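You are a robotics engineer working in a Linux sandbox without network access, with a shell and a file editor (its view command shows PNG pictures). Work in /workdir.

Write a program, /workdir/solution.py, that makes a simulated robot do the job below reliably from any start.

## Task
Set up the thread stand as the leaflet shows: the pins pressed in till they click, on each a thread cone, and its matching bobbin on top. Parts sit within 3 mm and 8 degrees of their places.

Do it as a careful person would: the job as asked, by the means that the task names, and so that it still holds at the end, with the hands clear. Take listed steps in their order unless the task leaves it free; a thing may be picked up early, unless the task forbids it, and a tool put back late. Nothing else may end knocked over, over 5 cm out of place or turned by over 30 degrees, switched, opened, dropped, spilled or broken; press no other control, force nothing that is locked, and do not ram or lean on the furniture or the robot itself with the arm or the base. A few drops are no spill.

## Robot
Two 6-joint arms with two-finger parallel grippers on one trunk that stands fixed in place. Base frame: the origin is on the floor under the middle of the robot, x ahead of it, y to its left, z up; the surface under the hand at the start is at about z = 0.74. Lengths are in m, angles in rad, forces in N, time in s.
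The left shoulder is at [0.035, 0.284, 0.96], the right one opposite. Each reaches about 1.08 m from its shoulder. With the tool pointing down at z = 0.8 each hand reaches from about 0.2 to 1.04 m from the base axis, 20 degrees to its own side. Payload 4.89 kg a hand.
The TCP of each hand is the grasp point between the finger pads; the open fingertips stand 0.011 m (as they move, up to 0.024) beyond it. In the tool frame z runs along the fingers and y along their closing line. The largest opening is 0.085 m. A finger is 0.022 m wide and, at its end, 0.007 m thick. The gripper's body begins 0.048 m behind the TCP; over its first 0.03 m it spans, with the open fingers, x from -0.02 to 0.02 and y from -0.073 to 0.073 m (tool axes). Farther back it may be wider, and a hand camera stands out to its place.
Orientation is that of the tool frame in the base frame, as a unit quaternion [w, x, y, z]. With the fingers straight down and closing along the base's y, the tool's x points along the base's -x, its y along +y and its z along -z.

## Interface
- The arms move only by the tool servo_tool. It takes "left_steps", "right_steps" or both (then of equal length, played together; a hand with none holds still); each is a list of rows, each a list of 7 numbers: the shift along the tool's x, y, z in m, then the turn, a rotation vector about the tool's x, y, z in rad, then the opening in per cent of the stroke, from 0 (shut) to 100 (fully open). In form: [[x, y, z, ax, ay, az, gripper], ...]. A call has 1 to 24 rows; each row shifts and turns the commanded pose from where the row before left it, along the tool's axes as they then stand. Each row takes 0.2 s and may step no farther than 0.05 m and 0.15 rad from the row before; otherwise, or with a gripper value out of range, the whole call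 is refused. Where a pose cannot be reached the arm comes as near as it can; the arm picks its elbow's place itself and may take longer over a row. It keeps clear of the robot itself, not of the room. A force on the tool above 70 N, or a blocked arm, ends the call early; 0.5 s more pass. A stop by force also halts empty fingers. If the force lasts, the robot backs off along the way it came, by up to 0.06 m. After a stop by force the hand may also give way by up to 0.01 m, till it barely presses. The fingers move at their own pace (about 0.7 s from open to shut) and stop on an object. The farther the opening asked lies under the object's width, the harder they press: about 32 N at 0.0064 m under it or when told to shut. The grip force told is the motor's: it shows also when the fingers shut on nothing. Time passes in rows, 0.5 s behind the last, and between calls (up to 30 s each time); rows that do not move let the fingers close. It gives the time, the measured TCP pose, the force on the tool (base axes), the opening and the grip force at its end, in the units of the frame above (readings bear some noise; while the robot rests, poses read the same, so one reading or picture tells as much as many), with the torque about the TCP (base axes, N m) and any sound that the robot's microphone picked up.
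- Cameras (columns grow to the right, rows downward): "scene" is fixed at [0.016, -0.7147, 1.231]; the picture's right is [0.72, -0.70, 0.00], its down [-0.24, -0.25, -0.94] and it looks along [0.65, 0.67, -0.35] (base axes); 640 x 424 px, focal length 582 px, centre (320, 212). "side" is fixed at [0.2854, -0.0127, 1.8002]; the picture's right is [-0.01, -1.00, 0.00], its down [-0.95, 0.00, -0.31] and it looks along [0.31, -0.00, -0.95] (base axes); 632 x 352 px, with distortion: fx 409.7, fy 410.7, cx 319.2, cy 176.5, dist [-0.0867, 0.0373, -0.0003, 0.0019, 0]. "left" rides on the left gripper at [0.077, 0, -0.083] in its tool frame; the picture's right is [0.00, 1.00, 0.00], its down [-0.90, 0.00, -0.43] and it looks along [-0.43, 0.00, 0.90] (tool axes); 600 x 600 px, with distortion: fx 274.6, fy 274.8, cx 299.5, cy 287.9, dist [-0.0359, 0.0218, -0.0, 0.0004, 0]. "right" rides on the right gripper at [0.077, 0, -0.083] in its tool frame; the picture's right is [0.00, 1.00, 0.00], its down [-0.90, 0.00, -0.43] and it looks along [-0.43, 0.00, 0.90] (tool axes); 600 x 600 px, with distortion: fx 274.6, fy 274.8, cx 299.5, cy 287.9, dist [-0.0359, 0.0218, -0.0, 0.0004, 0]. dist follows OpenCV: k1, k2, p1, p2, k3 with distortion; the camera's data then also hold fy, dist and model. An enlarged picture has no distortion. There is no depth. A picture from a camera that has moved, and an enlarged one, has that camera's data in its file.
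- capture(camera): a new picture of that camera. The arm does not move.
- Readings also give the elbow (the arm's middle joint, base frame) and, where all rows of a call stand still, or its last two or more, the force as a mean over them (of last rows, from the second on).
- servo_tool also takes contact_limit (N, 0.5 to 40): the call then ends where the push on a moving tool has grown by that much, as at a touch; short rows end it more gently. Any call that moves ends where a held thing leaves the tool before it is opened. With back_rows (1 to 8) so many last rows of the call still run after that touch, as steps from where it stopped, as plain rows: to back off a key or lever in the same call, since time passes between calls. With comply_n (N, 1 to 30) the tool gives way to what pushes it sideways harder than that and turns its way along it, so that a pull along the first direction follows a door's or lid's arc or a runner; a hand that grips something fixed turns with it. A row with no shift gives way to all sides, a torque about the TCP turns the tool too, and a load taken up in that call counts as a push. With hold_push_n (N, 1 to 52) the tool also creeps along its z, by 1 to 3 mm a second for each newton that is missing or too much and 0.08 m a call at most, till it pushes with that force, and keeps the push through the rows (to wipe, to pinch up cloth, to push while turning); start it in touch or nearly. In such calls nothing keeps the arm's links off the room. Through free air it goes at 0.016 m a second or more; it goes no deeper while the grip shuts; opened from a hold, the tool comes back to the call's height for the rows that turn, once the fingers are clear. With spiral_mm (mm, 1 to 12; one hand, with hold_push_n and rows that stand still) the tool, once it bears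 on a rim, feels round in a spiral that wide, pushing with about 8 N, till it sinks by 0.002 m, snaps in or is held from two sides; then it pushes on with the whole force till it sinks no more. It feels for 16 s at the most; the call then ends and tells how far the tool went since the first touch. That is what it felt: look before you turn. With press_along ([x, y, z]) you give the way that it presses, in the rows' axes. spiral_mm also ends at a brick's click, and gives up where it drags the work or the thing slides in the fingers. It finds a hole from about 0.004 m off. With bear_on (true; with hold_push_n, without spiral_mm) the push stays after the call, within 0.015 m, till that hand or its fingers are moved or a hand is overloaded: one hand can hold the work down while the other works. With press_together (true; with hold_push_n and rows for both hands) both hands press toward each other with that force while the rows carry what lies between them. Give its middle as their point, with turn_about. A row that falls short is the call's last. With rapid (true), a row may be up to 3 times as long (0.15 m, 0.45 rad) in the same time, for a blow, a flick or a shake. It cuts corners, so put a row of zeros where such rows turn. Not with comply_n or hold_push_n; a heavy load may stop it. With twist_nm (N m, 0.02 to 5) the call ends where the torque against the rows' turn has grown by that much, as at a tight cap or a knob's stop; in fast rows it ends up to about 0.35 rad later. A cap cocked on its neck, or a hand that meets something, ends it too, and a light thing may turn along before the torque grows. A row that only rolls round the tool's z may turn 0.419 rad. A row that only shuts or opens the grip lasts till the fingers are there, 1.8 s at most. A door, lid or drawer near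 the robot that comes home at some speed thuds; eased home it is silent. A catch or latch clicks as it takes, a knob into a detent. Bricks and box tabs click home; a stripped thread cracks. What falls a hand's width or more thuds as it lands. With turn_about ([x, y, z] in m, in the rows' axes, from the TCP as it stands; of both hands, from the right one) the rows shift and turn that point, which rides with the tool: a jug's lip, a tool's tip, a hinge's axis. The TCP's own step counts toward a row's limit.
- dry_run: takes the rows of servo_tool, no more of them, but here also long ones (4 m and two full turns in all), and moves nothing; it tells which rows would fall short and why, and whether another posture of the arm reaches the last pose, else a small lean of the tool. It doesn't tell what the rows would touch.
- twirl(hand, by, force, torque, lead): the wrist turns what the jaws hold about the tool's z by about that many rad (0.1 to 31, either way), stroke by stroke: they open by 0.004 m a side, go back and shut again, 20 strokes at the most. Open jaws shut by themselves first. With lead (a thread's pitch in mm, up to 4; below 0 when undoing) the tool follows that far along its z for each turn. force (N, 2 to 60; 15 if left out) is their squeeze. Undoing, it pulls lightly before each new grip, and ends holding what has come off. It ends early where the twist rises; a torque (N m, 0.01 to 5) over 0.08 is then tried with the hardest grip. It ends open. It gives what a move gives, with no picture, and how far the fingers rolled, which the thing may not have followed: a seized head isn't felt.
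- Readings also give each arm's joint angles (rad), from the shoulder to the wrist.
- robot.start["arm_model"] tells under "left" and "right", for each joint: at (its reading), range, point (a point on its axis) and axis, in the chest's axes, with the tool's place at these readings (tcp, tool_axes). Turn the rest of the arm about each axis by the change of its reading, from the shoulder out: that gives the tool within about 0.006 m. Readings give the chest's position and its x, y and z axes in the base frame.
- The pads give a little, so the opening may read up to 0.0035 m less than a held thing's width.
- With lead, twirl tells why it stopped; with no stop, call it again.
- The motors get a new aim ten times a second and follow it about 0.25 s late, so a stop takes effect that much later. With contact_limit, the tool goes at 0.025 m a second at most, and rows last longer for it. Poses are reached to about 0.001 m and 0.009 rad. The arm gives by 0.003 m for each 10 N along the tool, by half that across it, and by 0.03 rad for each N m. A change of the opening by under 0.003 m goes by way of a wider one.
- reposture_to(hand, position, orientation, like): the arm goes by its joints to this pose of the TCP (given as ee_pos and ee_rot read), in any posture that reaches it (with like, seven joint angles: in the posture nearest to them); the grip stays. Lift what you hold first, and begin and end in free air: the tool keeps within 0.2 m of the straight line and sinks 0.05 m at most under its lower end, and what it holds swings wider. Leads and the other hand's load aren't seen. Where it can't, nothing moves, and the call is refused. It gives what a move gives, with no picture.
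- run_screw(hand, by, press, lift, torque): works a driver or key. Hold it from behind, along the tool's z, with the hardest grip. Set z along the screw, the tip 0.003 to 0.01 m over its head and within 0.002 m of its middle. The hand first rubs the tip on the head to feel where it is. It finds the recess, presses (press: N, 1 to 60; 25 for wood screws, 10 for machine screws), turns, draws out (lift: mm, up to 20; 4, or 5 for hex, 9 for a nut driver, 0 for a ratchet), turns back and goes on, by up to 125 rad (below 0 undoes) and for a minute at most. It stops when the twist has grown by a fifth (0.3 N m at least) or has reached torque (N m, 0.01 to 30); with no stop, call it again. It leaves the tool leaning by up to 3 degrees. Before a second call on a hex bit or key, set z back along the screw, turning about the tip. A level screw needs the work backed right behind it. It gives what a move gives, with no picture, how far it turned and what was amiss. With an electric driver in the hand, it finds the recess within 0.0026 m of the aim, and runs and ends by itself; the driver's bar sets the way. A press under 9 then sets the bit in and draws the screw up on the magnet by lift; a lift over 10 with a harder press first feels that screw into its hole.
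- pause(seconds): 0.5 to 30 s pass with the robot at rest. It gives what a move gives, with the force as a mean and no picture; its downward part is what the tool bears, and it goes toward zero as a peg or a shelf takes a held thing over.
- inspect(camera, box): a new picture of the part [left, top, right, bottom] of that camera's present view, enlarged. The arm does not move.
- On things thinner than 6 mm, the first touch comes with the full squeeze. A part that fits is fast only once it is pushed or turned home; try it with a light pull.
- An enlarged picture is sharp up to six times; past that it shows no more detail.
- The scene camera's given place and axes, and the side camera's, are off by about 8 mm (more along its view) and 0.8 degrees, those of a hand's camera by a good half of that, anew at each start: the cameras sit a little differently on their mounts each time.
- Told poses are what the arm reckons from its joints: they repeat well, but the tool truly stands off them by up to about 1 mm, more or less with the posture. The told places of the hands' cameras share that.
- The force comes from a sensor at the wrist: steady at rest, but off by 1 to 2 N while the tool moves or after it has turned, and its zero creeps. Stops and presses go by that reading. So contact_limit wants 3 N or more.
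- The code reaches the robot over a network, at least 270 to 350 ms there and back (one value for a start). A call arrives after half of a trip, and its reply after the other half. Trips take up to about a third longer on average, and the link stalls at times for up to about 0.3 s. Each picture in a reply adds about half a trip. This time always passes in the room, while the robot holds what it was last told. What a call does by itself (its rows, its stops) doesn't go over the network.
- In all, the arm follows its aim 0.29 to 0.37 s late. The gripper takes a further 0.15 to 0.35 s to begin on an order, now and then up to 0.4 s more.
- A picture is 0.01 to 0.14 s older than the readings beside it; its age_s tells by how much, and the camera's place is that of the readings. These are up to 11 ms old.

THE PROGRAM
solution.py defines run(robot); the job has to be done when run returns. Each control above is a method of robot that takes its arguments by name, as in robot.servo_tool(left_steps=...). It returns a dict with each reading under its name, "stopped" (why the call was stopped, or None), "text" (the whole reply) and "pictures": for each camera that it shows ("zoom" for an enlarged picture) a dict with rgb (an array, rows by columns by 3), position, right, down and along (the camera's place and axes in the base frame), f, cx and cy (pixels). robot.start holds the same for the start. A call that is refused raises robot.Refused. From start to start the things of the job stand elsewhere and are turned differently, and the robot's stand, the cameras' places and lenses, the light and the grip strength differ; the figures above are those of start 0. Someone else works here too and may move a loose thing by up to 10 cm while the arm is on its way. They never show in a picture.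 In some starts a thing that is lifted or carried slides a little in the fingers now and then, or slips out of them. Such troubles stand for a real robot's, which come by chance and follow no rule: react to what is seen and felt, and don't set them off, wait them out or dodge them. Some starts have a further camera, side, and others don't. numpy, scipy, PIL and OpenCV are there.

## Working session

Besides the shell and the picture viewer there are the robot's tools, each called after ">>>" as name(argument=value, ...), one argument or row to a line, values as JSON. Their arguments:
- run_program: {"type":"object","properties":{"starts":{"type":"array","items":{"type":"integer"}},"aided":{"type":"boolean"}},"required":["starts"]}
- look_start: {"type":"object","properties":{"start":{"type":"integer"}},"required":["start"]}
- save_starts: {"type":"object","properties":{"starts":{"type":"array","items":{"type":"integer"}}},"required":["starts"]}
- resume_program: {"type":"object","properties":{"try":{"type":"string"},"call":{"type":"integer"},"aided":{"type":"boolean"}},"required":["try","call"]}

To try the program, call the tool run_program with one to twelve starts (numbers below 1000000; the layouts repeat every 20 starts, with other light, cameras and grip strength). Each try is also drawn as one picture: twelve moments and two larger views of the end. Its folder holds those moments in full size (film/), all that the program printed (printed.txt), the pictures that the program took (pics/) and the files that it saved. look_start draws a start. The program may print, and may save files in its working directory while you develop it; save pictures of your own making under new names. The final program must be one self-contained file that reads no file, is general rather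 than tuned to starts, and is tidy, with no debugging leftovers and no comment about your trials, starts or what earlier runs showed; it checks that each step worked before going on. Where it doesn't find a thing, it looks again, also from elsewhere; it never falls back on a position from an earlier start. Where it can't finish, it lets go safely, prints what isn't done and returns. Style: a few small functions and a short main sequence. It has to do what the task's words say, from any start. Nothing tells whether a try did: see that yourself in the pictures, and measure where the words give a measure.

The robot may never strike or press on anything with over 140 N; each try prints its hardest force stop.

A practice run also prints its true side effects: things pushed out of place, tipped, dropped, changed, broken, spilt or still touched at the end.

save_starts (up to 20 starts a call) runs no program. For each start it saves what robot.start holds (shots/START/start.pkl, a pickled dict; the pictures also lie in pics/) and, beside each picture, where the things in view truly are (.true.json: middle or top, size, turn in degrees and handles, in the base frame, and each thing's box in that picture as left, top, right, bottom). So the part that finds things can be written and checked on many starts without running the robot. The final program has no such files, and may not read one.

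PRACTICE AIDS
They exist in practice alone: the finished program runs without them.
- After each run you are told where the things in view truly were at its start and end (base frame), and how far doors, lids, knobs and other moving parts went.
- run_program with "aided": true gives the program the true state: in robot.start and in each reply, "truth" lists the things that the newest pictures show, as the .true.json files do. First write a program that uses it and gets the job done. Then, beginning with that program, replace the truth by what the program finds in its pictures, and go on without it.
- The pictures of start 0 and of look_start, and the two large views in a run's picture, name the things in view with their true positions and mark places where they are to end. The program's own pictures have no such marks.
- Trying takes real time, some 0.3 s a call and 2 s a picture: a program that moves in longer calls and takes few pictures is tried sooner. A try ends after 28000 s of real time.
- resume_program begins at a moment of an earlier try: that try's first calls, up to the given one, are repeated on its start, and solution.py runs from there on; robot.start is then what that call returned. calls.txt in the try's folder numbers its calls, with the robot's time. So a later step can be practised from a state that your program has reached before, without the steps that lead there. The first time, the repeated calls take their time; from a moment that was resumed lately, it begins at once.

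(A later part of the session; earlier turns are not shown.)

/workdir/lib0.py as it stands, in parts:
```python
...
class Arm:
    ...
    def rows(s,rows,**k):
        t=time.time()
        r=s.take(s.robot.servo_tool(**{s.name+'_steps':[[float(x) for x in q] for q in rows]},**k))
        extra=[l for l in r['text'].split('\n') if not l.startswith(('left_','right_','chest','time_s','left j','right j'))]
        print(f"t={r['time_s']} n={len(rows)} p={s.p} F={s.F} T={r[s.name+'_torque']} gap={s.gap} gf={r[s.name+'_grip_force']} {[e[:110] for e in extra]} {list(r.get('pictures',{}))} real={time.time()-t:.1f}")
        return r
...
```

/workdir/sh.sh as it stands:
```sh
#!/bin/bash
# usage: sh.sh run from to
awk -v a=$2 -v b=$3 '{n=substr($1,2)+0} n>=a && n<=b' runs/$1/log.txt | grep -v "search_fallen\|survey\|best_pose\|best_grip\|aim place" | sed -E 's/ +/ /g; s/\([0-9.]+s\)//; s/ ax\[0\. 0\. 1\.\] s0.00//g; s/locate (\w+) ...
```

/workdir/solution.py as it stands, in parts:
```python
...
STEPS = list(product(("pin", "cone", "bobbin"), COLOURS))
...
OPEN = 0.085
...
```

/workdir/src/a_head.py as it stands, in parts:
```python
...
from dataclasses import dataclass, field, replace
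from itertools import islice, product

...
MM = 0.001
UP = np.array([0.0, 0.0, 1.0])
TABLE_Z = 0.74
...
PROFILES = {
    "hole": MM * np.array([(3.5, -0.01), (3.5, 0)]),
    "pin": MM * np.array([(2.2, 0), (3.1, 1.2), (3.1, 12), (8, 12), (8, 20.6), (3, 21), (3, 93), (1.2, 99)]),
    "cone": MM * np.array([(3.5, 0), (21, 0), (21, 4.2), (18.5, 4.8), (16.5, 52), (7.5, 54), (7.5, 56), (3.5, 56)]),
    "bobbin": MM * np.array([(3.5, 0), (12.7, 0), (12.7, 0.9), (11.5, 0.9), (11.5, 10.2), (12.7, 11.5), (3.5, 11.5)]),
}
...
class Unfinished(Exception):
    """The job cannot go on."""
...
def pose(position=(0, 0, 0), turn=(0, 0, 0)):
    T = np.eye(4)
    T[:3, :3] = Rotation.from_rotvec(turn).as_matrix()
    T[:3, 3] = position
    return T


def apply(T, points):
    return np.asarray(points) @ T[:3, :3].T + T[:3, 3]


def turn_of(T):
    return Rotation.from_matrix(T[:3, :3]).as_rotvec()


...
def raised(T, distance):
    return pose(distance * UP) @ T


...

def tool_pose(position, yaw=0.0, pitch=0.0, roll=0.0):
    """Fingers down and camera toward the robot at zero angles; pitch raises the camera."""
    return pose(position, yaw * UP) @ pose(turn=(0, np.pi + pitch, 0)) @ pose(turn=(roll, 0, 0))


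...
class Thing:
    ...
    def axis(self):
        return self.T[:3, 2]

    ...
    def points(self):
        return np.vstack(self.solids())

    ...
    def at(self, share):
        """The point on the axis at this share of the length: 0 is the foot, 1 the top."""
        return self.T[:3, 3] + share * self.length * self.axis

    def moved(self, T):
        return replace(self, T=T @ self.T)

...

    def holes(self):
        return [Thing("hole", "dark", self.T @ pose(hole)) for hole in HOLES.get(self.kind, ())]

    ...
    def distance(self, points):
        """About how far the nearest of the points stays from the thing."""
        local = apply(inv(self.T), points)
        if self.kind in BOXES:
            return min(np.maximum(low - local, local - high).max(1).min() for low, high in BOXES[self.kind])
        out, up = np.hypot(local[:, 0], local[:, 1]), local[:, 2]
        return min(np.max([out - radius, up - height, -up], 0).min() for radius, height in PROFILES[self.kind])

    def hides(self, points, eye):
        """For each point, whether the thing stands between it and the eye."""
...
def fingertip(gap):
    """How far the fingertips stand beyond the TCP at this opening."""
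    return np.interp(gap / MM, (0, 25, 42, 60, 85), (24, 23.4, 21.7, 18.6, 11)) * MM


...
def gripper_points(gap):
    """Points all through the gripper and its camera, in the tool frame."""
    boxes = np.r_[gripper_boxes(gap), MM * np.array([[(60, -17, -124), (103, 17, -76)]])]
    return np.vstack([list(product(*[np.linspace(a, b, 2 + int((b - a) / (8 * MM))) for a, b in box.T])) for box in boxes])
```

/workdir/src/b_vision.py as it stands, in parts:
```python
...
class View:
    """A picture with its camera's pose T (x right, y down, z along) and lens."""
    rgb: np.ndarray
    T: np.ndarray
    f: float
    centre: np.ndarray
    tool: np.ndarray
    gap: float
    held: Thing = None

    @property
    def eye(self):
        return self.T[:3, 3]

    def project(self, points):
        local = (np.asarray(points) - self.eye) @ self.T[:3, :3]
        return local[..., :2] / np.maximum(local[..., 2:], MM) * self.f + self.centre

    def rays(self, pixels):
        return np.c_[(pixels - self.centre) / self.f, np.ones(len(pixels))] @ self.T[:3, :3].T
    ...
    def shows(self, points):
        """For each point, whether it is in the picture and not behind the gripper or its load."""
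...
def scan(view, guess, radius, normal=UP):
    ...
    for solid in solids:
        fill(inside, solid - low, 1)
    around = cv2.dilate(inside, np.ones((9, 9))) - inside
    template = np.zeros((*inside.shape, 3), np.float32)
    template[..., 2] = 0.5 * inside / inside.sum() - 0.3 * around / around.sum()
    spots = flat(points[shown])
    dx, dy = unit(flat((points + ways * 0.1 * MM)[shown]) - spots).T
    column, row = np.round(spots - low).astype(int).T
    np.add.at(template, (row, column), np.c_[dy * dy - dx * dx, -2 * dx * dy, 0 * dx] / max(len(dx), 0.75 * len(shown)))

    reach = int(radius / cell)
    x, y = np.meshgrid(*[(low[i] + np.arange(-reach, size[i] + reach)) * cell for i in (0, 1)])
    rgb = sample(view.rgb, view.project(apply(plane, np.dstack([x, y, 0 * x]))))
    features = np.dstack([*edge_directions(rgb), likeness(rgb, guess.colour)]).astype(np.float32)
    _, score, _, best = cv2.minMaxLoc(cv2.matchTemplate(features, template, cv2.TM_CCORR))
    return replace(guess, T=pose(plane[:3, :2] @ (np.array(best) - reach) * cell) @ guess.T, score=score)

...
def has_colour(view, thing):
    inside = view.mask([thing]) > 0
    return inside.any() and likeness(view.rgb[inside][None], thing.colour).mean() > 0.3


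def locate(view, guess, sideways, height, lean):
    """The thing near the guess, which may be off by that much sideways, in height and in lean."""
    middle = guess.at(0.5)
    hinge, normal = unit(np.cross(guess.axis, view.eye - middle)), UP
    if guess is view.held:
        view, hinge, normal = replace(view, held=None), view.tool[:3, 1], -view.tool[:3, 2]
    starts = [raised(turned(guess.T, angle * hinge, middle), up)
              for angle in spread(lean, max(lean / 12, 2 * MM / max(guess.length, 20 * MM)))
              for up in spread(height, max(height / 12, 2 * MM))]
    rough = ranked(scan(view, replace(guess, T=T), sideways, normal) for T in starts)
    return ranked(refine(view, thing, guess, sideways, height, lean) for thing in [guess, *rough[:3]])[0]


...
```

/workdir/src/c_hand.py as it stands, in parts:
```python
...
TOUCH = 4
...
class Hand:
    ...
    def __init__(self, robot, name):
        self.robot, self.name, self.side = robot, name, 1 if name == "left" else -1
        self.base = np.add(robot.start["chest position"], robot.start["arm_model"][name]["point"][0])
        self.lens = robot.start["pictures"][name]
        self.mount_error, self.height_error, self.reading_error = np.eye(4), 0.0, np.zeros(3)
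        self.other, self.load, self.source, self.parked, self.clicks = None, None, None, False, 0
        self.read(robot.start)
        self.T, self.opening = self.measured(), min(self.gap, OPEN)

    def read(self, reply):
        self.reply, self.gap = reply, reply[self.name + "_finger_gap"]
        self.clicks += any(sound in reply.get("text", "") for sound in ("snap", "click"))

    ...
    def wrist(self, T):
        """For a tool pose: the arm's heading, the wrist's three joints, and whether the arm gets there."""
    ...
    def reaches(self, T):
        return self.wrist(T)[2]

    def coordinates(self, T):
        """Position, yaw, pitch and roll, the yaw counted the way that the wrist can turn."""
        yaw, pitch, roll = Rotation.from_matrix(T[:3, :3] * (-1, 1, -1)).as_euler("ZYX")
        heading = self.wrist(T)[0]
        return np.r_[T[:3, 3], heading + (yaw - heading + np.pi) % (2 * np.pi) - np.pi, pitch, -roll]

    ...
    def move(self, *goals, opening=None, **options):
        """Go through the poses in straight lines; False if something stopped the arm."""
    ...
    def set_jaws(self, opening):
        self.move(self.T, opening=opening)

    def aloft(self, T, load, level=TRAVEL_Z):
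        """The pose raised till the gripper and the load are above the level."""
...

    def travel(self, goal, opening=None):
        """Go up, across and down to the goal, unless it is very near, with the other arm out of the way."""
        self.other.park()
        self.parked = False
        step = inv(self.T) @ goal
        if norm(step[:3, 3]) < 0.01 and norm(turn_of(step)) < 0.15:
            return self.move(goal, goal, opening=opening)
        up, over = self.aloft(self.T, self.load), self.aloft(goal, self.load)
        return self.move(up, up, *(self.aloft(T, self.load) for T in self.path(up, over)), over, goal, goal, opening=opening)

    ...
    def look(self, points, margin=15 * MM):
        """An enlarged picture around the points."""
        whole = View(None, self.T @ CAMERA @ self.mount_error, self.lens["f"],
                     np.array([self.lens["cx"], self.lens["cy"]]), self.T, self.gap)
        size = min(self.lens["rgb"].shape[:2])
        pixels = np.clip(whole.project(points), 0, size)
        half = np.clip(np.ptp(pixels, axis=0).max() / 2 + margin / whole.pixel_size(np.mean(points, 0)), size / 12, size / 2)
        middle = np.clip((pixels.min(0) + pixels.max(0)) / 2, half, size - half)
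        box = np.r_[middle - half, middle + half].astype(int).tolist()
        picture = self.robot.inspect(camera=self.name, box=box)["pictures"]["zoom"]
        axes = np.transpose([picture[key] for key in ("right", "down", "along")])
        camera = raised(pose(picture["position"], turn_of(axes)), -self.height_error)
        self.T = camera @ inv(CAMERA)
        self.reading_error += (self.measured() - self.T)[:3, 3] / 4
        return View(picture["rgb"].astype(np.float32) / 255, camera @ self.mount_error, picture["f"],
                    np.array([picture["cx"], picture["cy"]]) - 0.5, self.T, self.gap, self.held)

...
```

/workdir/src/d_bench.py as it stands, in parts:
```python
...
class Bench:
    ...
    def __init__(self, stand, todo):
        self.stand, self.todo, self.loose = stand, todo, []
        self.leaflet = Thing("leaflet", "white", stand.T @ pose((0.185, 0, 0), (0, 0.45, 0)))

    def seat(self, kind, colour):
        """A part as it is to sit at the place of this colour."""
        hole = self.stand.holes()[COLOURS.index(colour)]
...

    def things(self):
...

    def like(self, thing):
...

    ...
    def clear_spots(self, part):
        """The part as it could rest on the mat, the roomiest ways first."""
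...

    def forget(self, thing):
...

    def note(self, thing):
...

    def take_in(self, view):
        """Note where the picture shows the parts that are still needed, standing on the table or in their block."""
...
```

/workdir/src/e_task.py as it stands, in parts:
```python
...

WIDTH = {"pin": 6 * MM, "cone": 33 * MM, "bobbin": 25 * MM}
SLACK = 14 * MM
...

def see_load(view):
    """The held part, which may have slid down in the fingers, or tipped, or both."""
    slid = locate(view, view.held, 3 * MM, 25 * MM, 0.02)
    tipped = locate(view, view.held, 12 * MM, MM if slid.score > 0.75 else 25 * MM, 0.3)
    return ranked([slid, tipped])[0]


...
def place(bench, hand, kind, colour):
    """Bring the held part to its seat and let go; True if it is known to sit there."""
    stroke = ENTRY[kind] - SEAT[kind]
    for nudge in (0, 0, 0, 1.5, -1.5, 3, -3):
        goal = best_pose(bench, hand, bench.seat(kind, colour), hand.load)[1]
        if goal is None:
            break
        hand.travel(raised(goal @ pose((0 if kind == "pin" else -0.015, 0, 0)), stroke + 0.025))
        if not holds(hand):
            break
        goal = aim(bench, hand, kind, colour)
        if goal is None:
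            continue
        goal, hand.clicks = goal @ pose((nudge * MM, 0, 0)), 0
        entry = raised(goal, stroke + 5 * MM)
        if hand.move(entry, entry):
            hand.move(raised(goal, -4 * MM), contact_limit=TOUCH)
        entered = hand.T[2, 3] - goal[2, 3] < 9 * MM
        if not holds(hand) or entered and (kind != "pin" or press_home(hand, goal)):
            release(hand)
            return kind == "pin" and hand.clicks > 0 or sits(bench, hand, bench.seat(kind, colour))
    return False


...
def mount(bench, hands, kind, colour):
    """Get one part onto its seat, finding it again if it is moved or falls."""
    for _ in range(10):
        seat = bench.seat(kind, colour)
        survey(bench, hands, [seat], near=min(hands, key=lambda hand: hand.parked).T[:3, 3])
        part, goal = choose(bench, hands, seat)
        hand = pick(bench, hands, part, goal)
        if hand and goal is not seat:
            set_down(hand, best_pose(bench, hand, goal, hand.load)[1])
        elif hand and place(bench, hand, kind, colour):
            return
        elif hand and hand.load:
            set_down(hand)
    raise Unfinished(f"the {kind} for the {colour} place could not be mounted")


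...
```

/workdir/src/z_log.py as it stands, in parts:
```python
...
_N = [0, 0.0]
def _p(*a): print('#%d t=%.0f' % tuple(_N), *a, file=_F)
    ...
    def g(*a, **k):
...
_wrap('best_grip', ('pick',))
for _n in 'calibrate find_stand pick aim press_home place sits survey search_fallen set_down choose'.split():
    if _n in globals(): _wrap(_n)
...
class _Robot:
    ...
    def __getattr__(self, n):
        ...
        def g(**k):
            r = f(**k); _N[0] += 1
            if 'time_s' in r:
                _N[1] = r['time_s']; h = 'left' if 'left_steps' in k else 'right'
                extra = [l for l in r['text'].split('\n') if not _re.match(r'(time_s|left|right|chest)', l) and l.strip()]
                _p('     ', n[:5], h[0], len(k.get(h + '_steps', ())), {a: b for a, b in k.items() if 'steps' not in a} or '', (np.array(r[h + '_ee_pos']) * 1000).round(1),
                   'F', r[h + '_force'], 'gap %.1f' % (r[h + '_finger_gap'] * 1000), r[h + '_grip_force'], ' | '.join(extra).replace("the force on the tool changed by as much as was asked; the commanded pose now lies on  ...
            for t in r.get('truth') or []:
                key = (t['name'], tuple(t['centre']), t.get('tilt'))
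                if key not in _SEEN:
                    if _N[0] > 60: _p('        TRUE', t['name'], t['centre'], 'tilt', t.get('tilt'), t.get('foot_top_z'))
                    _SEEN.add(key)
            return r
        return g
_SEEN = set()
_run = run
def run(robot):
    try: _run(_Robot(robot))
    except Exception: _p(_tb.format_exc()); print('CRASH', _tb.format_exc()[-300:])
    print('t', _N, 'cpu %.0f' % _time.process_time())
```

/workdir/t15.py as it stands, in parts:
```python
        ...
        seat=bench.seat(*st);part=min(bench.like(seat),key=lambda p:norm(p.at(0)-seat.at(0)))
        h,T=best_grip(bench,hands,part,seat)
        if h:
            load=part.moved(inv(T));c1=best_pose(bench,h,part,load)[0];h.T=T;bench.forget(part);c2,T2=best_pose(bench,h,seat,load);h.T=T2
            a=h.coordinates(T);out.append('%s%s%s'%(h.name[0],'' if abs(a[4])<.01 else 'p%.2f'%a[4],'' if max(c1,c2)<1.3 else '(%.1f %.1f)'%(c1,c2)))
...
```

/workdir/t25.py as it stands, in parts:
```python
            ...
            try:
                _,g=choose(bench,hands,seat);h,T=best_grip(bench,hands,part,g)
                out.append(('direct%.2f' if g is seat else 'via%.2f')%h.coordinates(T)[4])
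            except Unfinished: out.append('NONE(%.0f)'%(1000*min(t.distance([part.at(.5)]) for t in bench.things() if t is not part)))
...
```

View /workdir/v/a.png

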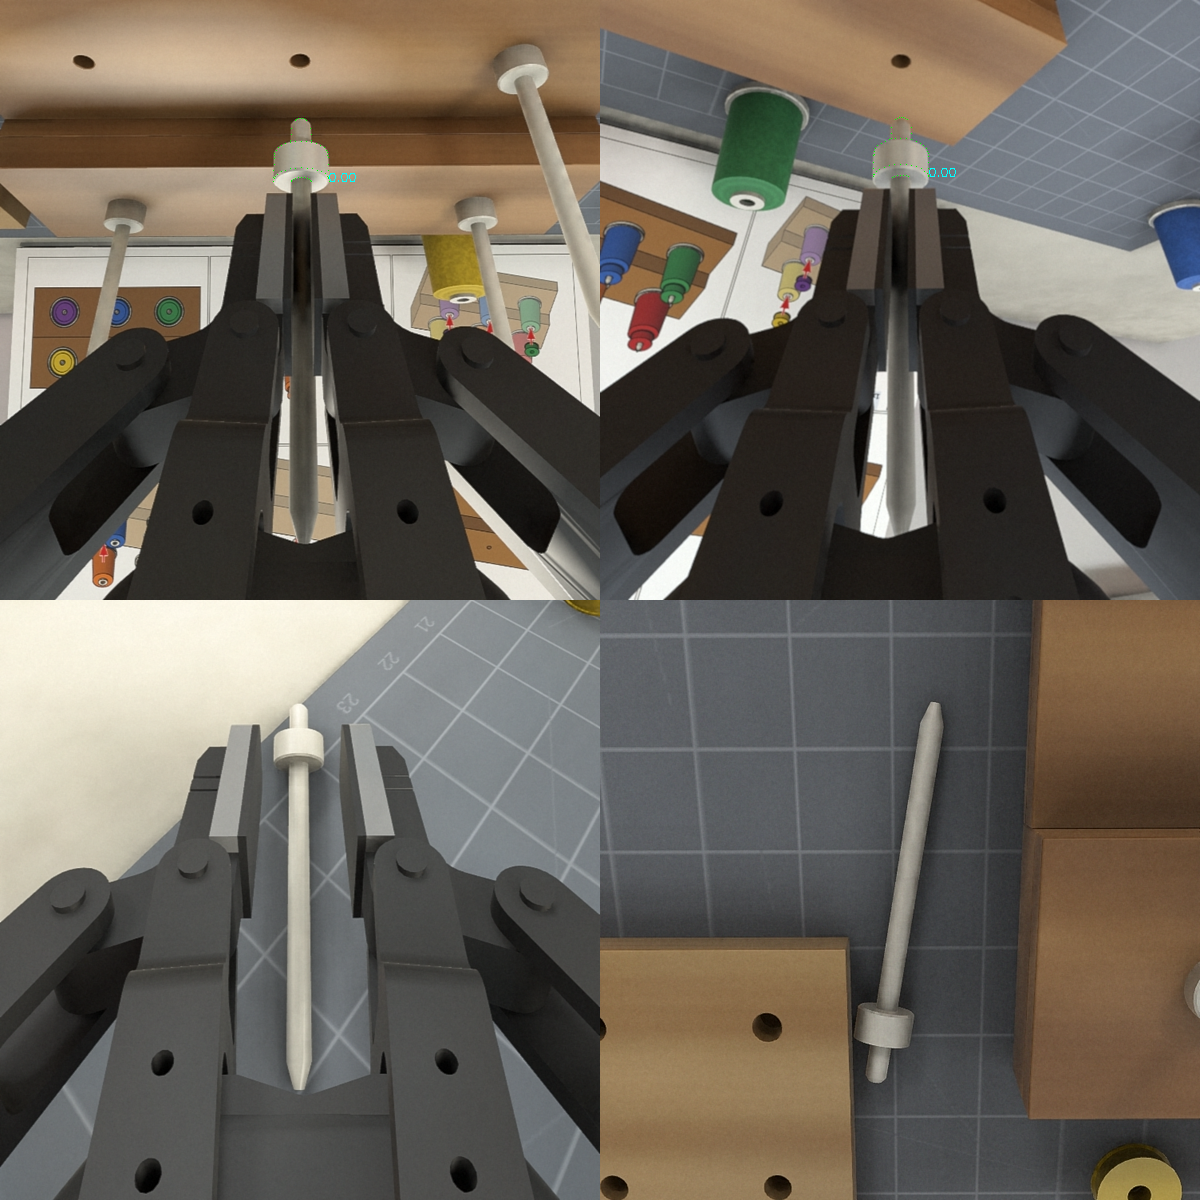

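```bash
cd /workdir && ./sh.sh 012_start23 113 123 170 | grep -v "view"; ./sh.sh 012_start23 165 170 150 | tail -3; grep -h "see_load" runs/012*/log.txt runs/011*/log.txt | grep " 0.003 0.025" | python -c "
import sys,re,numpy as np
for l in sys.stdin:
    m=re.findall(r'(\w+)/\w+@\[(.*?)\]',l);a,b=[np.array(x[1].split(),float) for x in m]
    if abs(a[2]-b[2])>2.5 and float(l.split(' s')[-1].split()[0])>.6: print(l.split()[0],m[0][0],(b-a).round(1))"
```

```text
#113 r 11 [ 655.3 -181.8 800.1] F [0.6, 1.0, 0.9] gap 20.0 0.1 
#114 pick -> pin/white@[ 705.3 -187.4 752.1] ax[-0.985 0.166 -0.054] s0.91 
#115 r 2 [ 656.4 -181.5 800.5] F [0.2, 1.2, 0.2] gap 20.0 0.0 
#116 r 2 cl4 [ 656.5 -181.5 772.3] F [0.0, -0.7, 1.0] gap 20.0 0.1 
#116 TRUE spool pin [0.689, -0.314, 0.798] tilt 0 [0.749, 0.848]
#117 r 1 [ 656.5 -181.3 774.4] F [-0.4, -0.5, 4.7] gap 0.0 19.0 
#118 r 1 [ 656.5 -181.4 774.7] F [-0.6, -0.4, 0.2] gap 14.0 0.1 
#119 r 5 [ 656.2 -181.6 925.4] F [0.5, -0.2, 0.3] gap 14.0 0.1 
#119 pick -> None 
#120 r 9 [ 696.2 -181.4 1019.4] F [0.1, -0.4, -0.3] gap 14.0 0.0 
#122 r 8 [ 699.1 -173.6 928.4] F [0.2, -0.7, 0.9] gap 14.0 0.0 
#123 hunt -> pin/white@[ 706.7 -181.2 751. ] ax[-0.986 0.16 -0.039] s0.91 
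#123 note pin/white@[ 706.7 -181.2 751. ] ax[-0.986 0.16 -0.039] s0.91
#123 choose -> (pin/white@[ 706.7 -181.2 751. ] ax[-0.986 0.16 -0.039] s0.91 pin/white@[ 579.4 -220.4 752.5] ax[ 0.129 -0.989 -0.07 ] s0.91) 
#168 r 4 [605.4 -28.9 925.2] F [0.0, -0.4, 0.2] gap 20.0 0.1 
#168 place -> True 
#169 r 16 [ 421.6 -520.4 1042.9] F [0.2, 0.7, -0.3] gap 20.0 0.2 
#112 pin [ -0.4  -0.3 -18.2]
#48 pin [ -0.6  -0.1 -15.4]
#82 pin [ -1.   -1.1 -10.7]
```

```bash
cd /workdir && python - <<'EOF'
s=open('src/a_head.py').read()
s=s.replace('''def tool_pose(''','''def alike(a, b):
    return norm((a - b)[:3, 3]) < 0.01 and norm(turn_of(inv(a) @ b)) < 0.15


def tool_pose(''').replace("from itertools import islice, product","from itertools import product")
open('src/a_head.py','w').write(s)

s=open('src/b_vision.py').read()
s=s.replace('''    held: Thing = None

''','''    held: Thing = None
    enough: float = 0.75  # the share of an outline that has to show for a full score

''').replace("0.75 * len(shown)","view.enough * len(shown)").replace("replace(view, held=None), view.tool","replace(view, held=None, enough=0.3), view.tool")
open('src/b_vision.py','w').write(s)

s=open('src/c_hand.py').read()
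s=s.replace('''        step = inv(self.T) @ goal
        if norm(step[:3, 3]) < 0.01 and norm(turn_of(step)) < 0.15:
''','''        if alike(self.T, goal):
''').replace('''        self.other, self.load, self.source, self.parked, self.clicks = None, None, None, False, 0
''','''        self.other, self.parked, self.clicks = None, False, 0
        self.load, self.source, self.width = None, None, 0.0
''').replace("whole = View(None,","whole = View(self.lens[\"rgb\"],").replace('''        size = min(self.lens["rgb"].shape[:2])
        pixels = np.clip(whole.project(points), 0, size)
''','''        size, shown = min(whole.rgb.shape[:2]), whole.shows(points)
        pixels = np.clip(whole.project(points), 0, size)[shown | ~shown.any()]
''').replace('"""An enlarged picture around the points."""','"""An enlarged picture around those of the points that are in sight."""')
open('src/c_hand.py','w').write(s)

s=open('src/d_bench.py').read()
s=s.replace("self.stand, self.todo, self.loose = stand, todo, []","self.stand, self.todo, self.loose, self.failed_grips = stand, todo, [], []")
open('src/d_bench.py','w').write(s)

s=open('src/e_task.py').read()
old=s[s.index('WIDTH = {'):s.index('def see_load')]
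new='''# Across each part and along it: the width between the pads, the height on the part at which it is
# pinched, and how far the fingertips reach past that point.
ACROSS = {"pin": (6, 83, 16), "cone": (33, 42, 11), "bobbin": (25, 6.5, 4)}
ALONG = {"pin": (8.6, 16.3, -3.6), "cone": (56, 28, 8), "bobbin": (11.5, 5.7, 4)}


def grips(part):
    """Ways to take the part, the plainest first: (tool pose in the part's frame, width between the pads)."""
    def grip(width, height, depth, pitch=0.0, roll=0.0, aside=0):
        return tool_pose(height * MM * UP, 0, pitch, roll) @ pose((aside * MM, 0, depth * MM - fingertip(width * MM))), width * MM

    width, height, depth = ACROSS[part.kind]
    ways = [grip(width, height, depth, pitch) for pitch in (0, -0.25, 0.25, -0.5, 0.5)]
    if not part.lying:
        return ways
    heights = (50, 36, 64, 80) if part.kind == "pin" else (ALONG[part.kind][1], height)
    return ([grip(width, at, min(depth, 0.8 * width), pitch) for pitch in (-1.6, 1.6, -1.1, 1.1, -0.5) for at in heights] + ways
            + [grip(*ALONG[part.kind], roll=side * np.pi / 2, aside=aside) for aside in (0, 7, -7) for side in (1, -1)])


def opening_for(part, width):
    return width + (8 if part.lying else 14) * MM


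def best_pose(bench, hand, part, load, width):
    """(Cost, tool pose) for the roomiest way to hold the part as `load` where it is."""
    gripper = gripper_points(opening_for(part, width))
    others = [thing for thing in bench.things() if thing is not part and not thing.carries(part)]
    floor = part.points[:, 2].min() + 1.5 * MM
    options = [(np.inf, None)]
    for spin in np.arange(24) * np.pi / 12:
        T = part.T @ pose(turn=spin * UP) @ inv(load.T)
        yaw, pitch, roll = hand.coordinates(T)[3:]
        if abs(pitch) > (1.2 if part.lying else 0.8) or abs(roll) > 0.5:
            continue
        T = raised(T, max(0, floor - apply(T, gripper[gripper[:, 2] > 0])[:, 2].min()))
        points, (heading, wrist, reached) = apply(T, gripper), hand.wrist(T)
        if reached and hand.reaches(raised(hand.aloft(T, load), 0.02)) and min(points[:, 2].min(), wrist[:, 2].min() - 0.08) > TABLE_Z:
            room = min(min(thing.distance(points), thing.distance(wrist) - 0.07) for thing in others)
            twist = abs(yaw - heading) + abs(yaw - hand.coordinates(hand.T)[3])
            slant = abs(pitch) + 8 * part.lying * max(0, abs(roll) - 0.1)
            failures = sum(alike(T, failed) for failed in bench.failed_grips)
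            if room > -MM:
                options.append((10 * MM / np.clip(room, MM, 15 * MM) + 0.1 * twist + 1.5 * slant + 10 * failures, T))
    return min(options, key=lambda option: option[0])


def best_grip(bench, hands, part, seat):
    """(Hand, tool pose, width) for a grip that suits where the part is and its seat, if one is given; or None."""
    least, best = np.inf, None
    for rank, (grip, width) in enumerate(grips(part)):
        load = replace(part, T=inv(grip))
        for hand in hands:
            cost, T = best_pose(bench, hand, part, load, width)
            if seat and cost < least:
                cost += best_pose(bench, hand, seat, load, width)[0]
            cost += 0.05 * rank + 0.2 * hand.parked
            if cost < least:
                least, best = cost, (hand, T, width)
        if least < (3 if seat else 1.5):
            break
    return best


def choose(bench, hands, seat):
    """The next part to take, with the seat if it can go straight there; else it is only to be moved clear."""
    parts = sorted(bench.like(seat), key=lambda part: norm(part.at(0.5) - seat.at(0.5)))
    in_the_way = [other for other in bench.loose if other.kind in ("cone", "bobbin") and other not in parts
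                  and any(part.distance([other.at(0.5)]) < 0.08 for part in parts)]
    for part, goal in [*product(parts, (seat, None)), *product(in_the_way, (None,))]:
        if best_grip(bench, hands, part, goal):
            return part, goal
    raise Unfinished(f"no {seat.colour} {seat.kind} " + ("can be gripped" if parts else "was found"))


# ---------------------------------------------------------------- picking and placing

def holds(hand):
    """Whether the fingers still have the part between them."""
    if hand.reply["stopped"]:
        hand.set_jaws(0)
    return abs(hand.gap / hand.width - 1) < 0.6


def release(hand):
    hand.set_jaws(opening_for(hand.held, hand.gap))
    hand.load = None
    up = hand.aloft(hand.T, None)
    hand.move(up, up)


def set_down(hand, T=None):
    """Put the held part down at this tool pose, or else where it was taken from."""
    T = hand.source.T @ inv(hand.load.T) if T is None else T
    if holds(hand) and hand.travel(raised(T, 0.035)):
        hand.move(raised(T, -5 * MM), contact_limit=TOUCH)
    release(hand)


def set_clear(bench, hands, hand, seat):
    """Put the held part down in the open, so that it can be taken from there to the seat if it belongs on it."""
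    for spot in bench.clear_spots(hand.source):
        T = best_pose(bench, hand, spot, hand.load, hand.width)[1]
        if T is not None and ((spot.kind, spot.colour) != (seat.kind, seat.colour) or best_grip(bench, hands, spot, seat)):
            set_down(hand, T)
            return bench.note(spot)


def pick(bench, hands, part, seat):
    """Take the part, looking at it from high up and from close by; gives the hand that has it."""
    hand, T, width = best_grip(bench, hands, part, seat)
    hand.travel(hand.aloft(T, None), opening_for(part, width))
    for margin in (0.08, 0.03):
        view = hand.look([part.at(share) for share in np.linspace(0, 1, 9)], margin)
        bench.forget(part)
        if margin > 0.05:
            bench.take_in(view)
        part = locate(view, part, 12 * MM, 6 * MM, 0.25 if part.lying else min(8 * MM / part.length, 0.25))
        if part.score < 0.55 or not has_colour(view, part):
            return None
        bench.note(part)
        _, T, width = best_grip(bench, [hand], part, seat) or (None, None, None)
        if T is None or not hand.travel(hand.aloft(T, None, part.points[:, 2].max() + 0.015), opening_for(part, width)):
            return None
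    if not hand.move(T, raised(T, -5 * MM * part.lying), contact_limit=TOUCH):
        hand.move(raised(hand.T, fingertip(width) - fingertip(hand.gap)))
    hand.load, hand.source, hand.width = part.moved(inv(hand.T)), part, width
    if hand.T[2, 3] - T[2, 3] < 4.5 * MM:
        hand.set_jaws(0)
        if holds(hand):
            bench.forget(part)
            return hand
    bench.failed_grips.append(T)
    hand.gap = width
    return release(hand)


'''
s=s.replace(old,new)
s=s.replace("best_pose(bench, hand, bench.seat(kind, colour), hand.load)[1]","best_pose(bench, hand, bench.seat(kind, colour), hand.load, hand.width)[1]")
s=s.replace("    hand.gap = width\n","").replace("opening_for(hand.held, hand.gap)","opening_for(hand.held, hand.width)")
old=s[s.index('        if hand and goal is not seat:'):s.index('    raise Unfinished(f"the {kind} for the {colour} place could')]
new='''        if hand and goal and place(bench, hand, kind, colour):
            return
        if hand and not goal:
            set_clear(bench, hands, hand, seat)
        if hand and hand.load:
            set_down(hand)
'''
s=s.replace(old,new)
open('src/e_task.py','w').write(s)

s=open('src/a_head.py').read()
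s=s.replace('''    def holes(self):''','''    def carries(self, other):
        """Whether both are turned parts that stand on the same axis."""
        return self.kind in PROFILES and not self.lying and not other.lying and norm((self.at(0.5) - other.at(0.5))[:2]) < 0.01

    def holes(self):''')
s=s.replace('''        out, up = np.hypot(local[:, 0], local[:, 1]), local[:, 2]
        return min(''','''        out, up = np.hypot(local[:, 0], local[:, 1]), local[:, 2]
        if out.min() > 0.1:
            return out.min() - 0.02
        return min(''')
open('src/a_head.py','w').write(s)

for f in ('t15.py','t25.py'):
    s=open(f).read()
    s=s.replace("h,T=best_grip(bench,hands,part,seat)","h,T,w=best_grip(bench,hands,part,seat)").replace("part,load)","part,load,w)").replace("seat,load)","seat,load,w)").replace("h,T=best_grip(bench,hands,part,g)","h,T,w=best_grip(bench,hands,part,g)").replace("%h.coordinates(T)[4])","%h.coordinates(T)[4]+'/%.0f'%(w*1000))")
    open(f,'w').write(s)
EOF
(python t25.py 0,3 > o1 2>&1 & python t25.py 10,15 > o2 2>&1; wait); cat o1 o2
```

```text
0 pin via0.04/6 via0.04/6 via0.04/6 direct1.14/6 via0.04/6 via0.00/9 via0.04/6 via0.04/6 10
0 cone via0.04/33 via0.00/56 via-0.00/56 via0.04/33 via-0.26/56 via0.00/56 via0.04/33 via0.00/56 12
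0 bobbin via0.04/25 via0.04/25 via-0.26/12 via0.04/25 via0.04/25 via0.04/25 direct1.14/25 via-0.00/12 10
3 pin direct1.14/6 via-0.04/6 direct1.14/6 via-0.00/9 via0.04/6 NONE(-4) via0.04/6 via-0.26/9 14
3 cone via-0.04/33 via0.00/56 via-0.26/56 via0.04/33 via0.04/33 via0.04/33 via-0.04/33 via0.00/56 12
3 bobbin via-0.00/12 via0.04/25 via0.26/12 via0.04/25 via0.04/25 via0.04/25 via0.00/12 via-0.52/25 12
10 pin via0.04/6 via0.54/6 via0.04/6 via0.00/9 via0.04/6 via0.04/6 via0.52/9 via0.04/6 12
10 cone via0.00/56 direct1.14/33 via0.26/56 via0.04/33 via0.04/33 via0.04/33 via0.52/33 via-0.04/33 10
10 bobbin via0.04/25 via0.04/25 via0.04/25 via0.04/25 via0.04/25 via0.04/25 direct1.14/25 via0.00/12 8
15 pin via0.04/6 via0.04/6 via0.04/6 via-0.00/9 via0.04/6 direct1.14/6 via0.00/9 via-0.26/9 13
15 cone via0.04/33 via-0.00/56 via0.04/33 via0.04/33 via0.00/56 via0.00/56 via0.04/33 direct1.14/33 9
15 bobbin via0.04/25 via0.00/12 direct1.14/25 via0.04/25 via0.00/12 via-0.26/12 via-0.04/25 via0.04/25 10
```

```bash
cd /workdir && python - <<'EOF'
s=open('src/z_log.py').read()
s=s.replace('''            r = f(**k); _N[0] += 1
''','''            if _DROP[0] and n == 'servo_tool':
                key = [a for a in k if 'steps' in a][0]; rows = k[key]; w = _DROP[0]; _DROP[0] = 0
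                j = int(_RNG.integers(2, max(3, len(rows) - 2))); _p('DEVDROP at row', j, 'of', len(rows))
                g(**{key: rows[:j] + [row[:6] + [100 * (w + .005) / OPEN] for row in rows[j:j + 4]]})
                return dict(g(**{key: [[0] * 7] * 4}), stopped='dev drop')
            r = f(**k); _N[0] += 1
''')
s=s.replace('''_SEEN = set()
''','''_SEEN = set()
_DROP, _DROPPED, _KINDS = [0], set(), ()
_place = place
def place(bench, hand, kind, colour):
    if kind in _KINDS and (kind, colour) not in _DROPPED and not hand.source.lying:
        _DROPPED.add((kind, colour)); _DROP[0] = hand.width
    return _place(bench, hand, kind, colour)
_mount = mount
def mount(bench, hands, kind, colour):
    if _KINDS and STEPS.index((kind, colour)) > STEPS.index((_KINDS[-1], 'purple')): raise Unfinished('DEV END')
    return _mount(bench, hands, kind, colour)
''').replace('''def run(robot):
    try:''','''def run(robot):
    global _RNG
    _RNG = np.random.default_rng(int(robot.start['pictures']['left']['rgb'].sum()))
    try:''').replace("set_down choose'","set_down set_clear choose'")
open('src/z_log.py','w').write(s)
EOF
cat > build.sh <<'EOF'
#!/bin/bash
cat src/[a-z]_*.py | sed "s/_KINDS = \[0\], set(), ()/_KINDS = [0], set(), (${1})/" > solution.py
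EOF
chmod +x build.sh; ./build.sh "'pin',"; grep "_KINDS =" solution.py; python t15.py | head -5
```

```text
_DROP, _DROPPED, _KINDS = [0], set(), ('pin',)
0 [ 0.69 -0.03] r r r r r r r l l l l l r r r r r l 7
1 [0.64 0.02] l r r r r r l l l l l l r r r r l r 7
2 [ 0.64 -0.03] r r r r r r l l l l l l r l r l l(1.5 1.2) r 8
3 [ 0.64 -0.03] r r r r r r l l l l l l r r rp0.25(1.8 1.1) l r l 8
4 [0.74 0.02] rp-0.25 r r r r r l l l l l l r lp-0.25(1.3 1.1) l r l r 7
```

>>> run_program(
  starts=[0,3,10,15],
  aided=true,
)

```text
start 0: the program ran to its end; ended at 702 s after 248 calls; force stops 0; side effects: none; picture: runs/013_start0/film.png
truly, at the start (base frame, m): red thread cone middle [0.566, 0.254, 0.771], turned 16.0 degrees; large red bobbin middle [0.573, -0.177, 0.749], turned -177.0 degrees; orange thread cone middle [0.735, 0.155, 0.771], turned -56.0 degrees; large orange bobbin middle [0.744, -0.388, 0.749], turned -69.0 degrees; yellow thread cone middle [0.541, 0.044, 0.771], turned 74.0 degrees; large yellow bobbin middle [0.837, -0.394, 0.749], turned -140.0 degrees; green thread cone middle [0.668, 0.27, 0.771], turned -144.0 degrees; large green bobbin middle [0.635, -0.251, 0.749], turned -88.0 degrees; blue thread cone middle [0.813, 0.269, 0.771], turned 33.0 degrees; large blue bobbin middle [0.831, -0.03, 0.749], turned 85.0 degrees; purple thread cone middle [0.523, 0.181, 0.771], turned 178.0 degrees; large purple bobbin middle [0.568, -0.05, 0.749], turned 151.0 degrees; spool pin middle [0.738, -0.217, 0.798], turned -90.0 degrees; spool pin middle [0.738, -0.265, 0.798], turned -90.0 degrees; spool pin middle [0.738, -0.313, 0.798], turned -90.0 degrees; spool pin middle [0.786, -0.217, 0.798], turned -90.0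 degrees
truly, at the end (base frame, m): red thread cone middle [0.566, 0.254, 0.771], turned 16.0 degrees; large red bobbin middle [0.573, -0.177, 0.749], turned -177.0 degrees; orange thread cone middle [0.735, 0.155, 0.771], turned -56.0 degrees; large orange bobbin middle [0.744, -0.388, 0.749], turned -69.0 degrees; yellow thread cone middle [0.541, 0.044, 0.771], turned 74.0 degrees; large yellow bobbin middle [0.837, -0.394, 0.749], turned -140.0 degrees; green thread cone middle [0.668, 0.27, 0.771], turned -144.0 degrees; large green bobbin middle [0.635, -0.251, 0.749], turned -88.0 degrees; blue thread cone middle [0.813, 0.269, 0.771], turned 33.0 degrees; large blue bobbin middle [0.831, -0.03, 0.749], turned 85.0 degrees; purple thread cone middle [0.523, 0.181, 0.771], turned 178.0 degrees; large purple bobbin middle [0.568, -0.05, 0.749], turned 151.0 degrees; spool pin middle [0.721, 0.044, 0.825], turned 155.0 degrees; spool pin middle [0.72, -0.104, 0.825], turned -124.0 degrees; spool pin middle [0.653, 0.045, 0.802], turned -90.0 degrees; spool pin middle [0.721, -0.03, 0.824], turned -105.0 degrees
Stopped: DEV END. Not done: red cone, orange cone, yellow cone, green cone, blue cone, purple cone, red bobbin, orange bobbin, yellow bobbin, green bobbin, blue bobbin, purple bobbin
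t [248, 701.4] cpu 181

start 3: the program ran to its end; ended at 713 s after 248 calls; force stops 0; side effects: none; picture: runs/013_start3/film.png
truly, at the start (base frame, m): red thread cone middle [0.664, 0.248, 0.771], turned 13.0 degrees; large red bobbin middle [0.533, -0.148, 0.749], turned 21.0 degrees; orange thread cone middle [0.774, -0.016, 0.771], turned -142.0 degrees; large orange bobbin middle [0.487, -0.183, 0.749], turned -29.0 degrees; yellow thread cone middle [0.561, 0.262, 0.771], turned 22.0 degrees; large yellow bobbin middle [0.742, -0.109, 0.749], turned 115.0 degrees; green thread cone middle [0.466, 0.076, 0.771], turned -23.0 degrees; large green bobbin middle [0.49, -0.259, 0.749], turned -90.0 degrees; blue thread cone middle [0.451, 0.173, 0.771], turned -64.0 degrees; large blue bobbin middle [0.53, -0.355, 0.749], turned -17.0 degrees; purple thread cone middle [0.679, 0.14, 0.771], turned 141.0 degrees; large purple bobbin middle [0.465, -0.333, 0.749], turned -53.0 degrees; spool pin middle [0.688, -0.217, 0.798], turned -90.0 degrees; spool pin middle [0.688, -0.265, 0.798], turned -90.0 degrees; spool pin middle [0.688, -0.313, 0.798], turned -90.0 degrees; spool pin middle [0.736, -0.217, 0.798], turned -90.0 degrees
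truly, at the end (base frame, m): red thread cone middle [0.664, 0.248, 0.771], turned 13.0 degrees; large red bobbin middle [0.533, -0.148, 0.749], turned 21.0 degrees; orange thread cone middle [0.774, -0.016, 0.771], turned -142.0 degrees; large orange bobbin middle [0.487, -0.183, 0.749], turned -29.0 degrees; yellow thread cone middle [0.561, 0.262, 0.771], turned 22.0 degrees; large yellow bobbin middle [0.742, -0.109, 0.749], turned 115.0 degrees; green thread cone middle [0.466, 0.076, 0.771], turned -23.0 degrees; large green bobbin middle [0.49, -0.259, 0.749], turned -90.0 degrees; blue thread cone middle [0.451, 0.173, 0.771], turned -64.0 degrees; large blue bobbin middle [0.53, -0.355, 0.749], turned -17.0 degrees; purple thread cone middle [0.679, 0.14, 0.771], turned 141.0 degrees; large purple bobbin middle [0.465, -0.333, 0.749], turned -53.0 degrees; spool pin middle [0.671, 0.044, 0.825], turned -163.0 degrees; spool pin middle [0.671, -0.03, 0.825], turned -31.0 degrees; spool pin middle [0.67, -0.104, 0.824], turned -91.0 degrees; spool pin middle [0.603, -0.03, 0.803], turned 171.0 degrees
Stopped: DEV END. Not done: red cone, orange cone, yellow cone, green cone, blue cone, purple cone, red bobbin, orange bobbin, yellow bobbin, green bobbin, blue bobbin, purple bobbin
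t [248, 712.5] cpu 216

start 10: the program ran to its end; ended at 4919 s after 827 calls; force stops 0; side effects: none; picture: runs/013_start10/film.png
truly, at the start (base frame, m): red thread cone middle [0.569, 0.332, 0.771], turned -137.0 degrees; large red bobbin middle [0.856, -0.314, 0.749], turned -65.0 degrees; orange thread cone middle [0.675, 0.21, 0.771], turned 14.0 degrees; large orange bobbin middle [0.886, -0.035, 0.749], turned 165.0 degrees; yellow thread cone middle [0.574, 0.189, 0.771], turned 87.0 degrees; large yellow bobbin middle [0.585, -0.152, 0.749], turned 169.0 degrees; green thread cone middle [0.75, 0.338, 0.771], turned -29.0 degrees; large green bobbin middle [0.714, -0.207, 0.749], turned 8.0 degrees; blue thread cone middle [0.833, 0.35, 0.771], turned 108.0 degrees; large blue bobbin middle [0.546, 0.05, 0.749], turned -103.0 degrees; purple thread cone middle [0.849, 0.129, 0.771], turned 2.0 degrees; large purple bobbin middle [0.67, -0.156, 0.749], turned -43.0 degrees; spool pin middle [0.788, -0.167, 0.798], turned -90.0 degrees; spool pin middle [0.788, -0.215, 0.798], turned -90.0 degrees; spool pin middle [0.788, -0.263, 0.798], turned -90.0 degrees; spool pin middle [0.836, -0.167, 0.798], turned -90.0 degrees
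truly, at the end (base frame, m): red thread cone middle [0.569, 0.332, 0.771], turned -137.0 degrees; large red bobbin middle [0.856, -0.314, 0.749], turned -65.0 degrees; orange thread cone middle [0.675, 0.21, 0.771], turned 14.0 degrees; large orange bobbin middle [0.886, -0.035, 0.749], turned 165.0 degrees; yellow thread cone middle [0.574, 0.189, 0.771], turned 87.0 degrees; large yellow bobbin middle [0.585, -0.152, 0.749], turned 169.0 degrees; green thread cone middle [0.75, 0.338, 0.771], turned -29.0 degrees; large green bobbin middle [0.706, -0.21, 0.749], turned 3.0 degrees; blue thread cone middle [0.833, 0.35, 0.771], turned 108.0 degrees; large blue bobbin middle [0.546, 0.05, 0.749], turned -103.0 degrees; purple thread cone middle [0.849, 0.129, 0.771], turned 2.0 degrees; large purple bobbin middle [0.67, -0.156, 0.749], turned -44.0 degrees; spool pin middle [0.777, 0.095, 0.825], turned -54.0 degrees; spool pin middle [0.586, 0.059, 0.749], turned -175.0 degrees; spool pin middle [0.789, -0.263, 0.798], turned -90.0 degrees; spool pin middle [0.588, -0.26, 0.749], turned -41.0 degrees
Stopped: the pin for the red place could not be mounted. Not done: red pin, orange pin, yellow pin, green pin, blue pin, purple pin, red cone, orange cone, yellow cone, green cone, blue cone, purple cone, red bobbin, orange bobbin, yellow bobbin, green bobbin, blue bobbin, purple bobbin
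t [827, 4918.6] cpu 2988

start 15: the program ran to its end; ended at 698 s after 264 calls; force stops 0; side effects: none; picture: runs/013_start15/film.png
truly, at the start (base frame, m): red thread cone middle [0.719, 0.205, 0.771], turned -67.0 degrees; large red bobbin middle [0.887, -0.494, 0.749], turned 151.0 degrees; orange thread cone middle [0.606, -0.094, 0.771], turned -120.0 degrees; large orange bobbin middle [0.737, -0.393, 0.749], turned -85.0 degrees; yellow thread cone middle [0.875, -0.035, 0.771], turned 177.0 degrees; large yellow bobbin middle [0.603, -0.246, 0.749], turned 35.0 degrees; green thread cone middle [0.783, 0.222, 0.771], turned -180.0 degrees; large green bobbin middle [0.77, -0.5, 0.749], turned -102.0 degrees; blue thread cone middle [0.685, 0.118, 0.771], turned -94.0 degrees; large blue bobbin middle [0.546, -0.172, 0.749], turned 63.0 degrees; purple thread cone middle [0.809, 0.098, 0.771], turned 13.0 degrees; large purple bobbin middle [0.817, -0.479, 0.749], turned -10.0 degrees; spool pin middle [0.788, -0.317, 0.798], turned -90.0 degrees; spool pin middle [0.788, -0.365, 0.798], turned -90.0 degrees; spool pin middle [0.788, -0.413, 0.798], turned -90.0 degrees; spool pin middle [0.836, -0.317, 0.798], turned -90.0 degrees
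truly, at the end (base frame, m): red thread cone middle [0.719, 0.205, 0.771], turned -67.0 degrees; large red bobbin middle [0.887, -0.494, 0.749], turned 151.0 degrees; orange thread cone middle [0.605, -0.093, 0.771], turned -119.0 degrees; large orange bobbin middle [0.737, -0.393, 0.749], turned -85.0 degrees; yellow thread cone middle [0.875, -0.035, 0.771], turned 177.0 degrees; large yellow bobbin middle [0.603, -0.246, 0.749], turned 35.0 degrees; green thread cone middle [0.783, 0.222, 0.771], turned -180.0 degrees; large green bobbin middle [0.77, -0.5, 0.749], turned -102.0 degrees; blue thread cone middle [0.685, 0.118, 0.771], turned -94.0 degrees; large blue bobbin middle [0.546, -0.172, 0.749], turned 63.0 degrees; purple thread cone middle [0.809, 0.098, 0.771], turned 13.0 degrees; large purple bobbin middle [0.817, -0.479, 0.749], turned -10.0 degrees; spool pin middle [0.77, -0.056, 0.824], turned -30.0 degrees; spool pin middle [0.771, -0.13, 0.824], turned -105.0 degrees; spool pin middle [0.702, -0.056, 0.803], turned 30.0 degrees; spool pin middle [0.702, -0.13, 0.803], turned -71.0 degrees
Stopped: DEV END. Not done: red cone, orange cone, yellow cone, green cone, blue cone, purple cone, red bobbin, orange bobbin, yellow bobbin, green bobbin, blue bobbin, purple bobbin
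t [264, 697.4] cpu 179
```

```bash
cd /workdir && ls; ls runs | tail -20; wc -l src/*.py; cat build.sh ev.sh sh.sh
```

```text
ba1.py
build.sh
cal.pkl
dev.py
ev.sh
leaf.py
lib0.py
m.py
mont.py
o1
o2
p1.py
p2.py
p3.py
p4.py
p5.py
pics
rows12.pkl
rows15.pkl
runs
sh.sh
shots
solution.py
src
start0
stats.py
t1.py
t10.py
t11.py
t12.py
t13.py
t14.py
t15.py
t16.py
t17.py
t18.py
t18b.py
t19.py
t2.py
t20.py
t21.py
t22.py
t23.py
t24.py
t25.py
t26.py
t27.py
t28.py
t29.py
t3.py
t30.py
t4.py
t5.py
t6.py
t7.py
t8.py
t9.py
v
010_start8
010_start9
011_start14
011_start3
012_start10
012_start15
012_start16
012_start17
012_start18
012_start19
012_start21
012_start22
012_start23
012_start24
012_start25
012_start9
013_start0
013_start10
013_start15
013_start3
  233 src/a_head.py
  219 src/b_vision.py
  172 src/c_hand.py
   80 src/d_bench.py
  244 src/e_task.py
   88 src/z_log.py
 1036 total
#!/bin/bash
cat src/[a-z]_*.py | sed "s/_KINDS = \[0\], set(), ()/_KINDS = [0], set(), (${1})/" > solution.py
#!/bin/bash
# unusual events in the given runs
for d in "$@"; do echo "== $d $(tail -1 $d/printed.txt)"; grep -E "left the tool|thud|pop|pick mount.*-> None|place mount.*False|aim place.*None|press_home.*False|set_down|search_fallen|find_stand aim|Traceback|stopped" $d/log.txt | grep -v "TOUCH$" | sed -E 's/ +/ /g; s/ax\[[^]]*\]//g; s/\([0-9.]+s\)//; s/\(right left\) //; s/the commanded pose.*//' | cut -c1-170 | head -${N:-14}; done
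#!/bin/bash
# usage: sh.sh run from to
awk -v a=$2 -v b=$3 '{n=substr($1,2)+0} n>=a && n<=b' runs/$1/log.txt | grep -v "search_fallen\|survey\|best_pose\|best_grip\|aim place" | sed -E 's/ +/ /g; s/\([0-9.]+s\)//; s/ ax\[0\. 0\. 1\.\] s0.00//g; s/locate (\w+) .*->/\1 ->/; s/(pick|place|choose) mount .*->/\1 ->/; s/\{.contact_limit.: ([0-9]+)\}/cl\1/; s/servo //; s/ t=[0-9]+//' | cut -c1-${4:-200}
```

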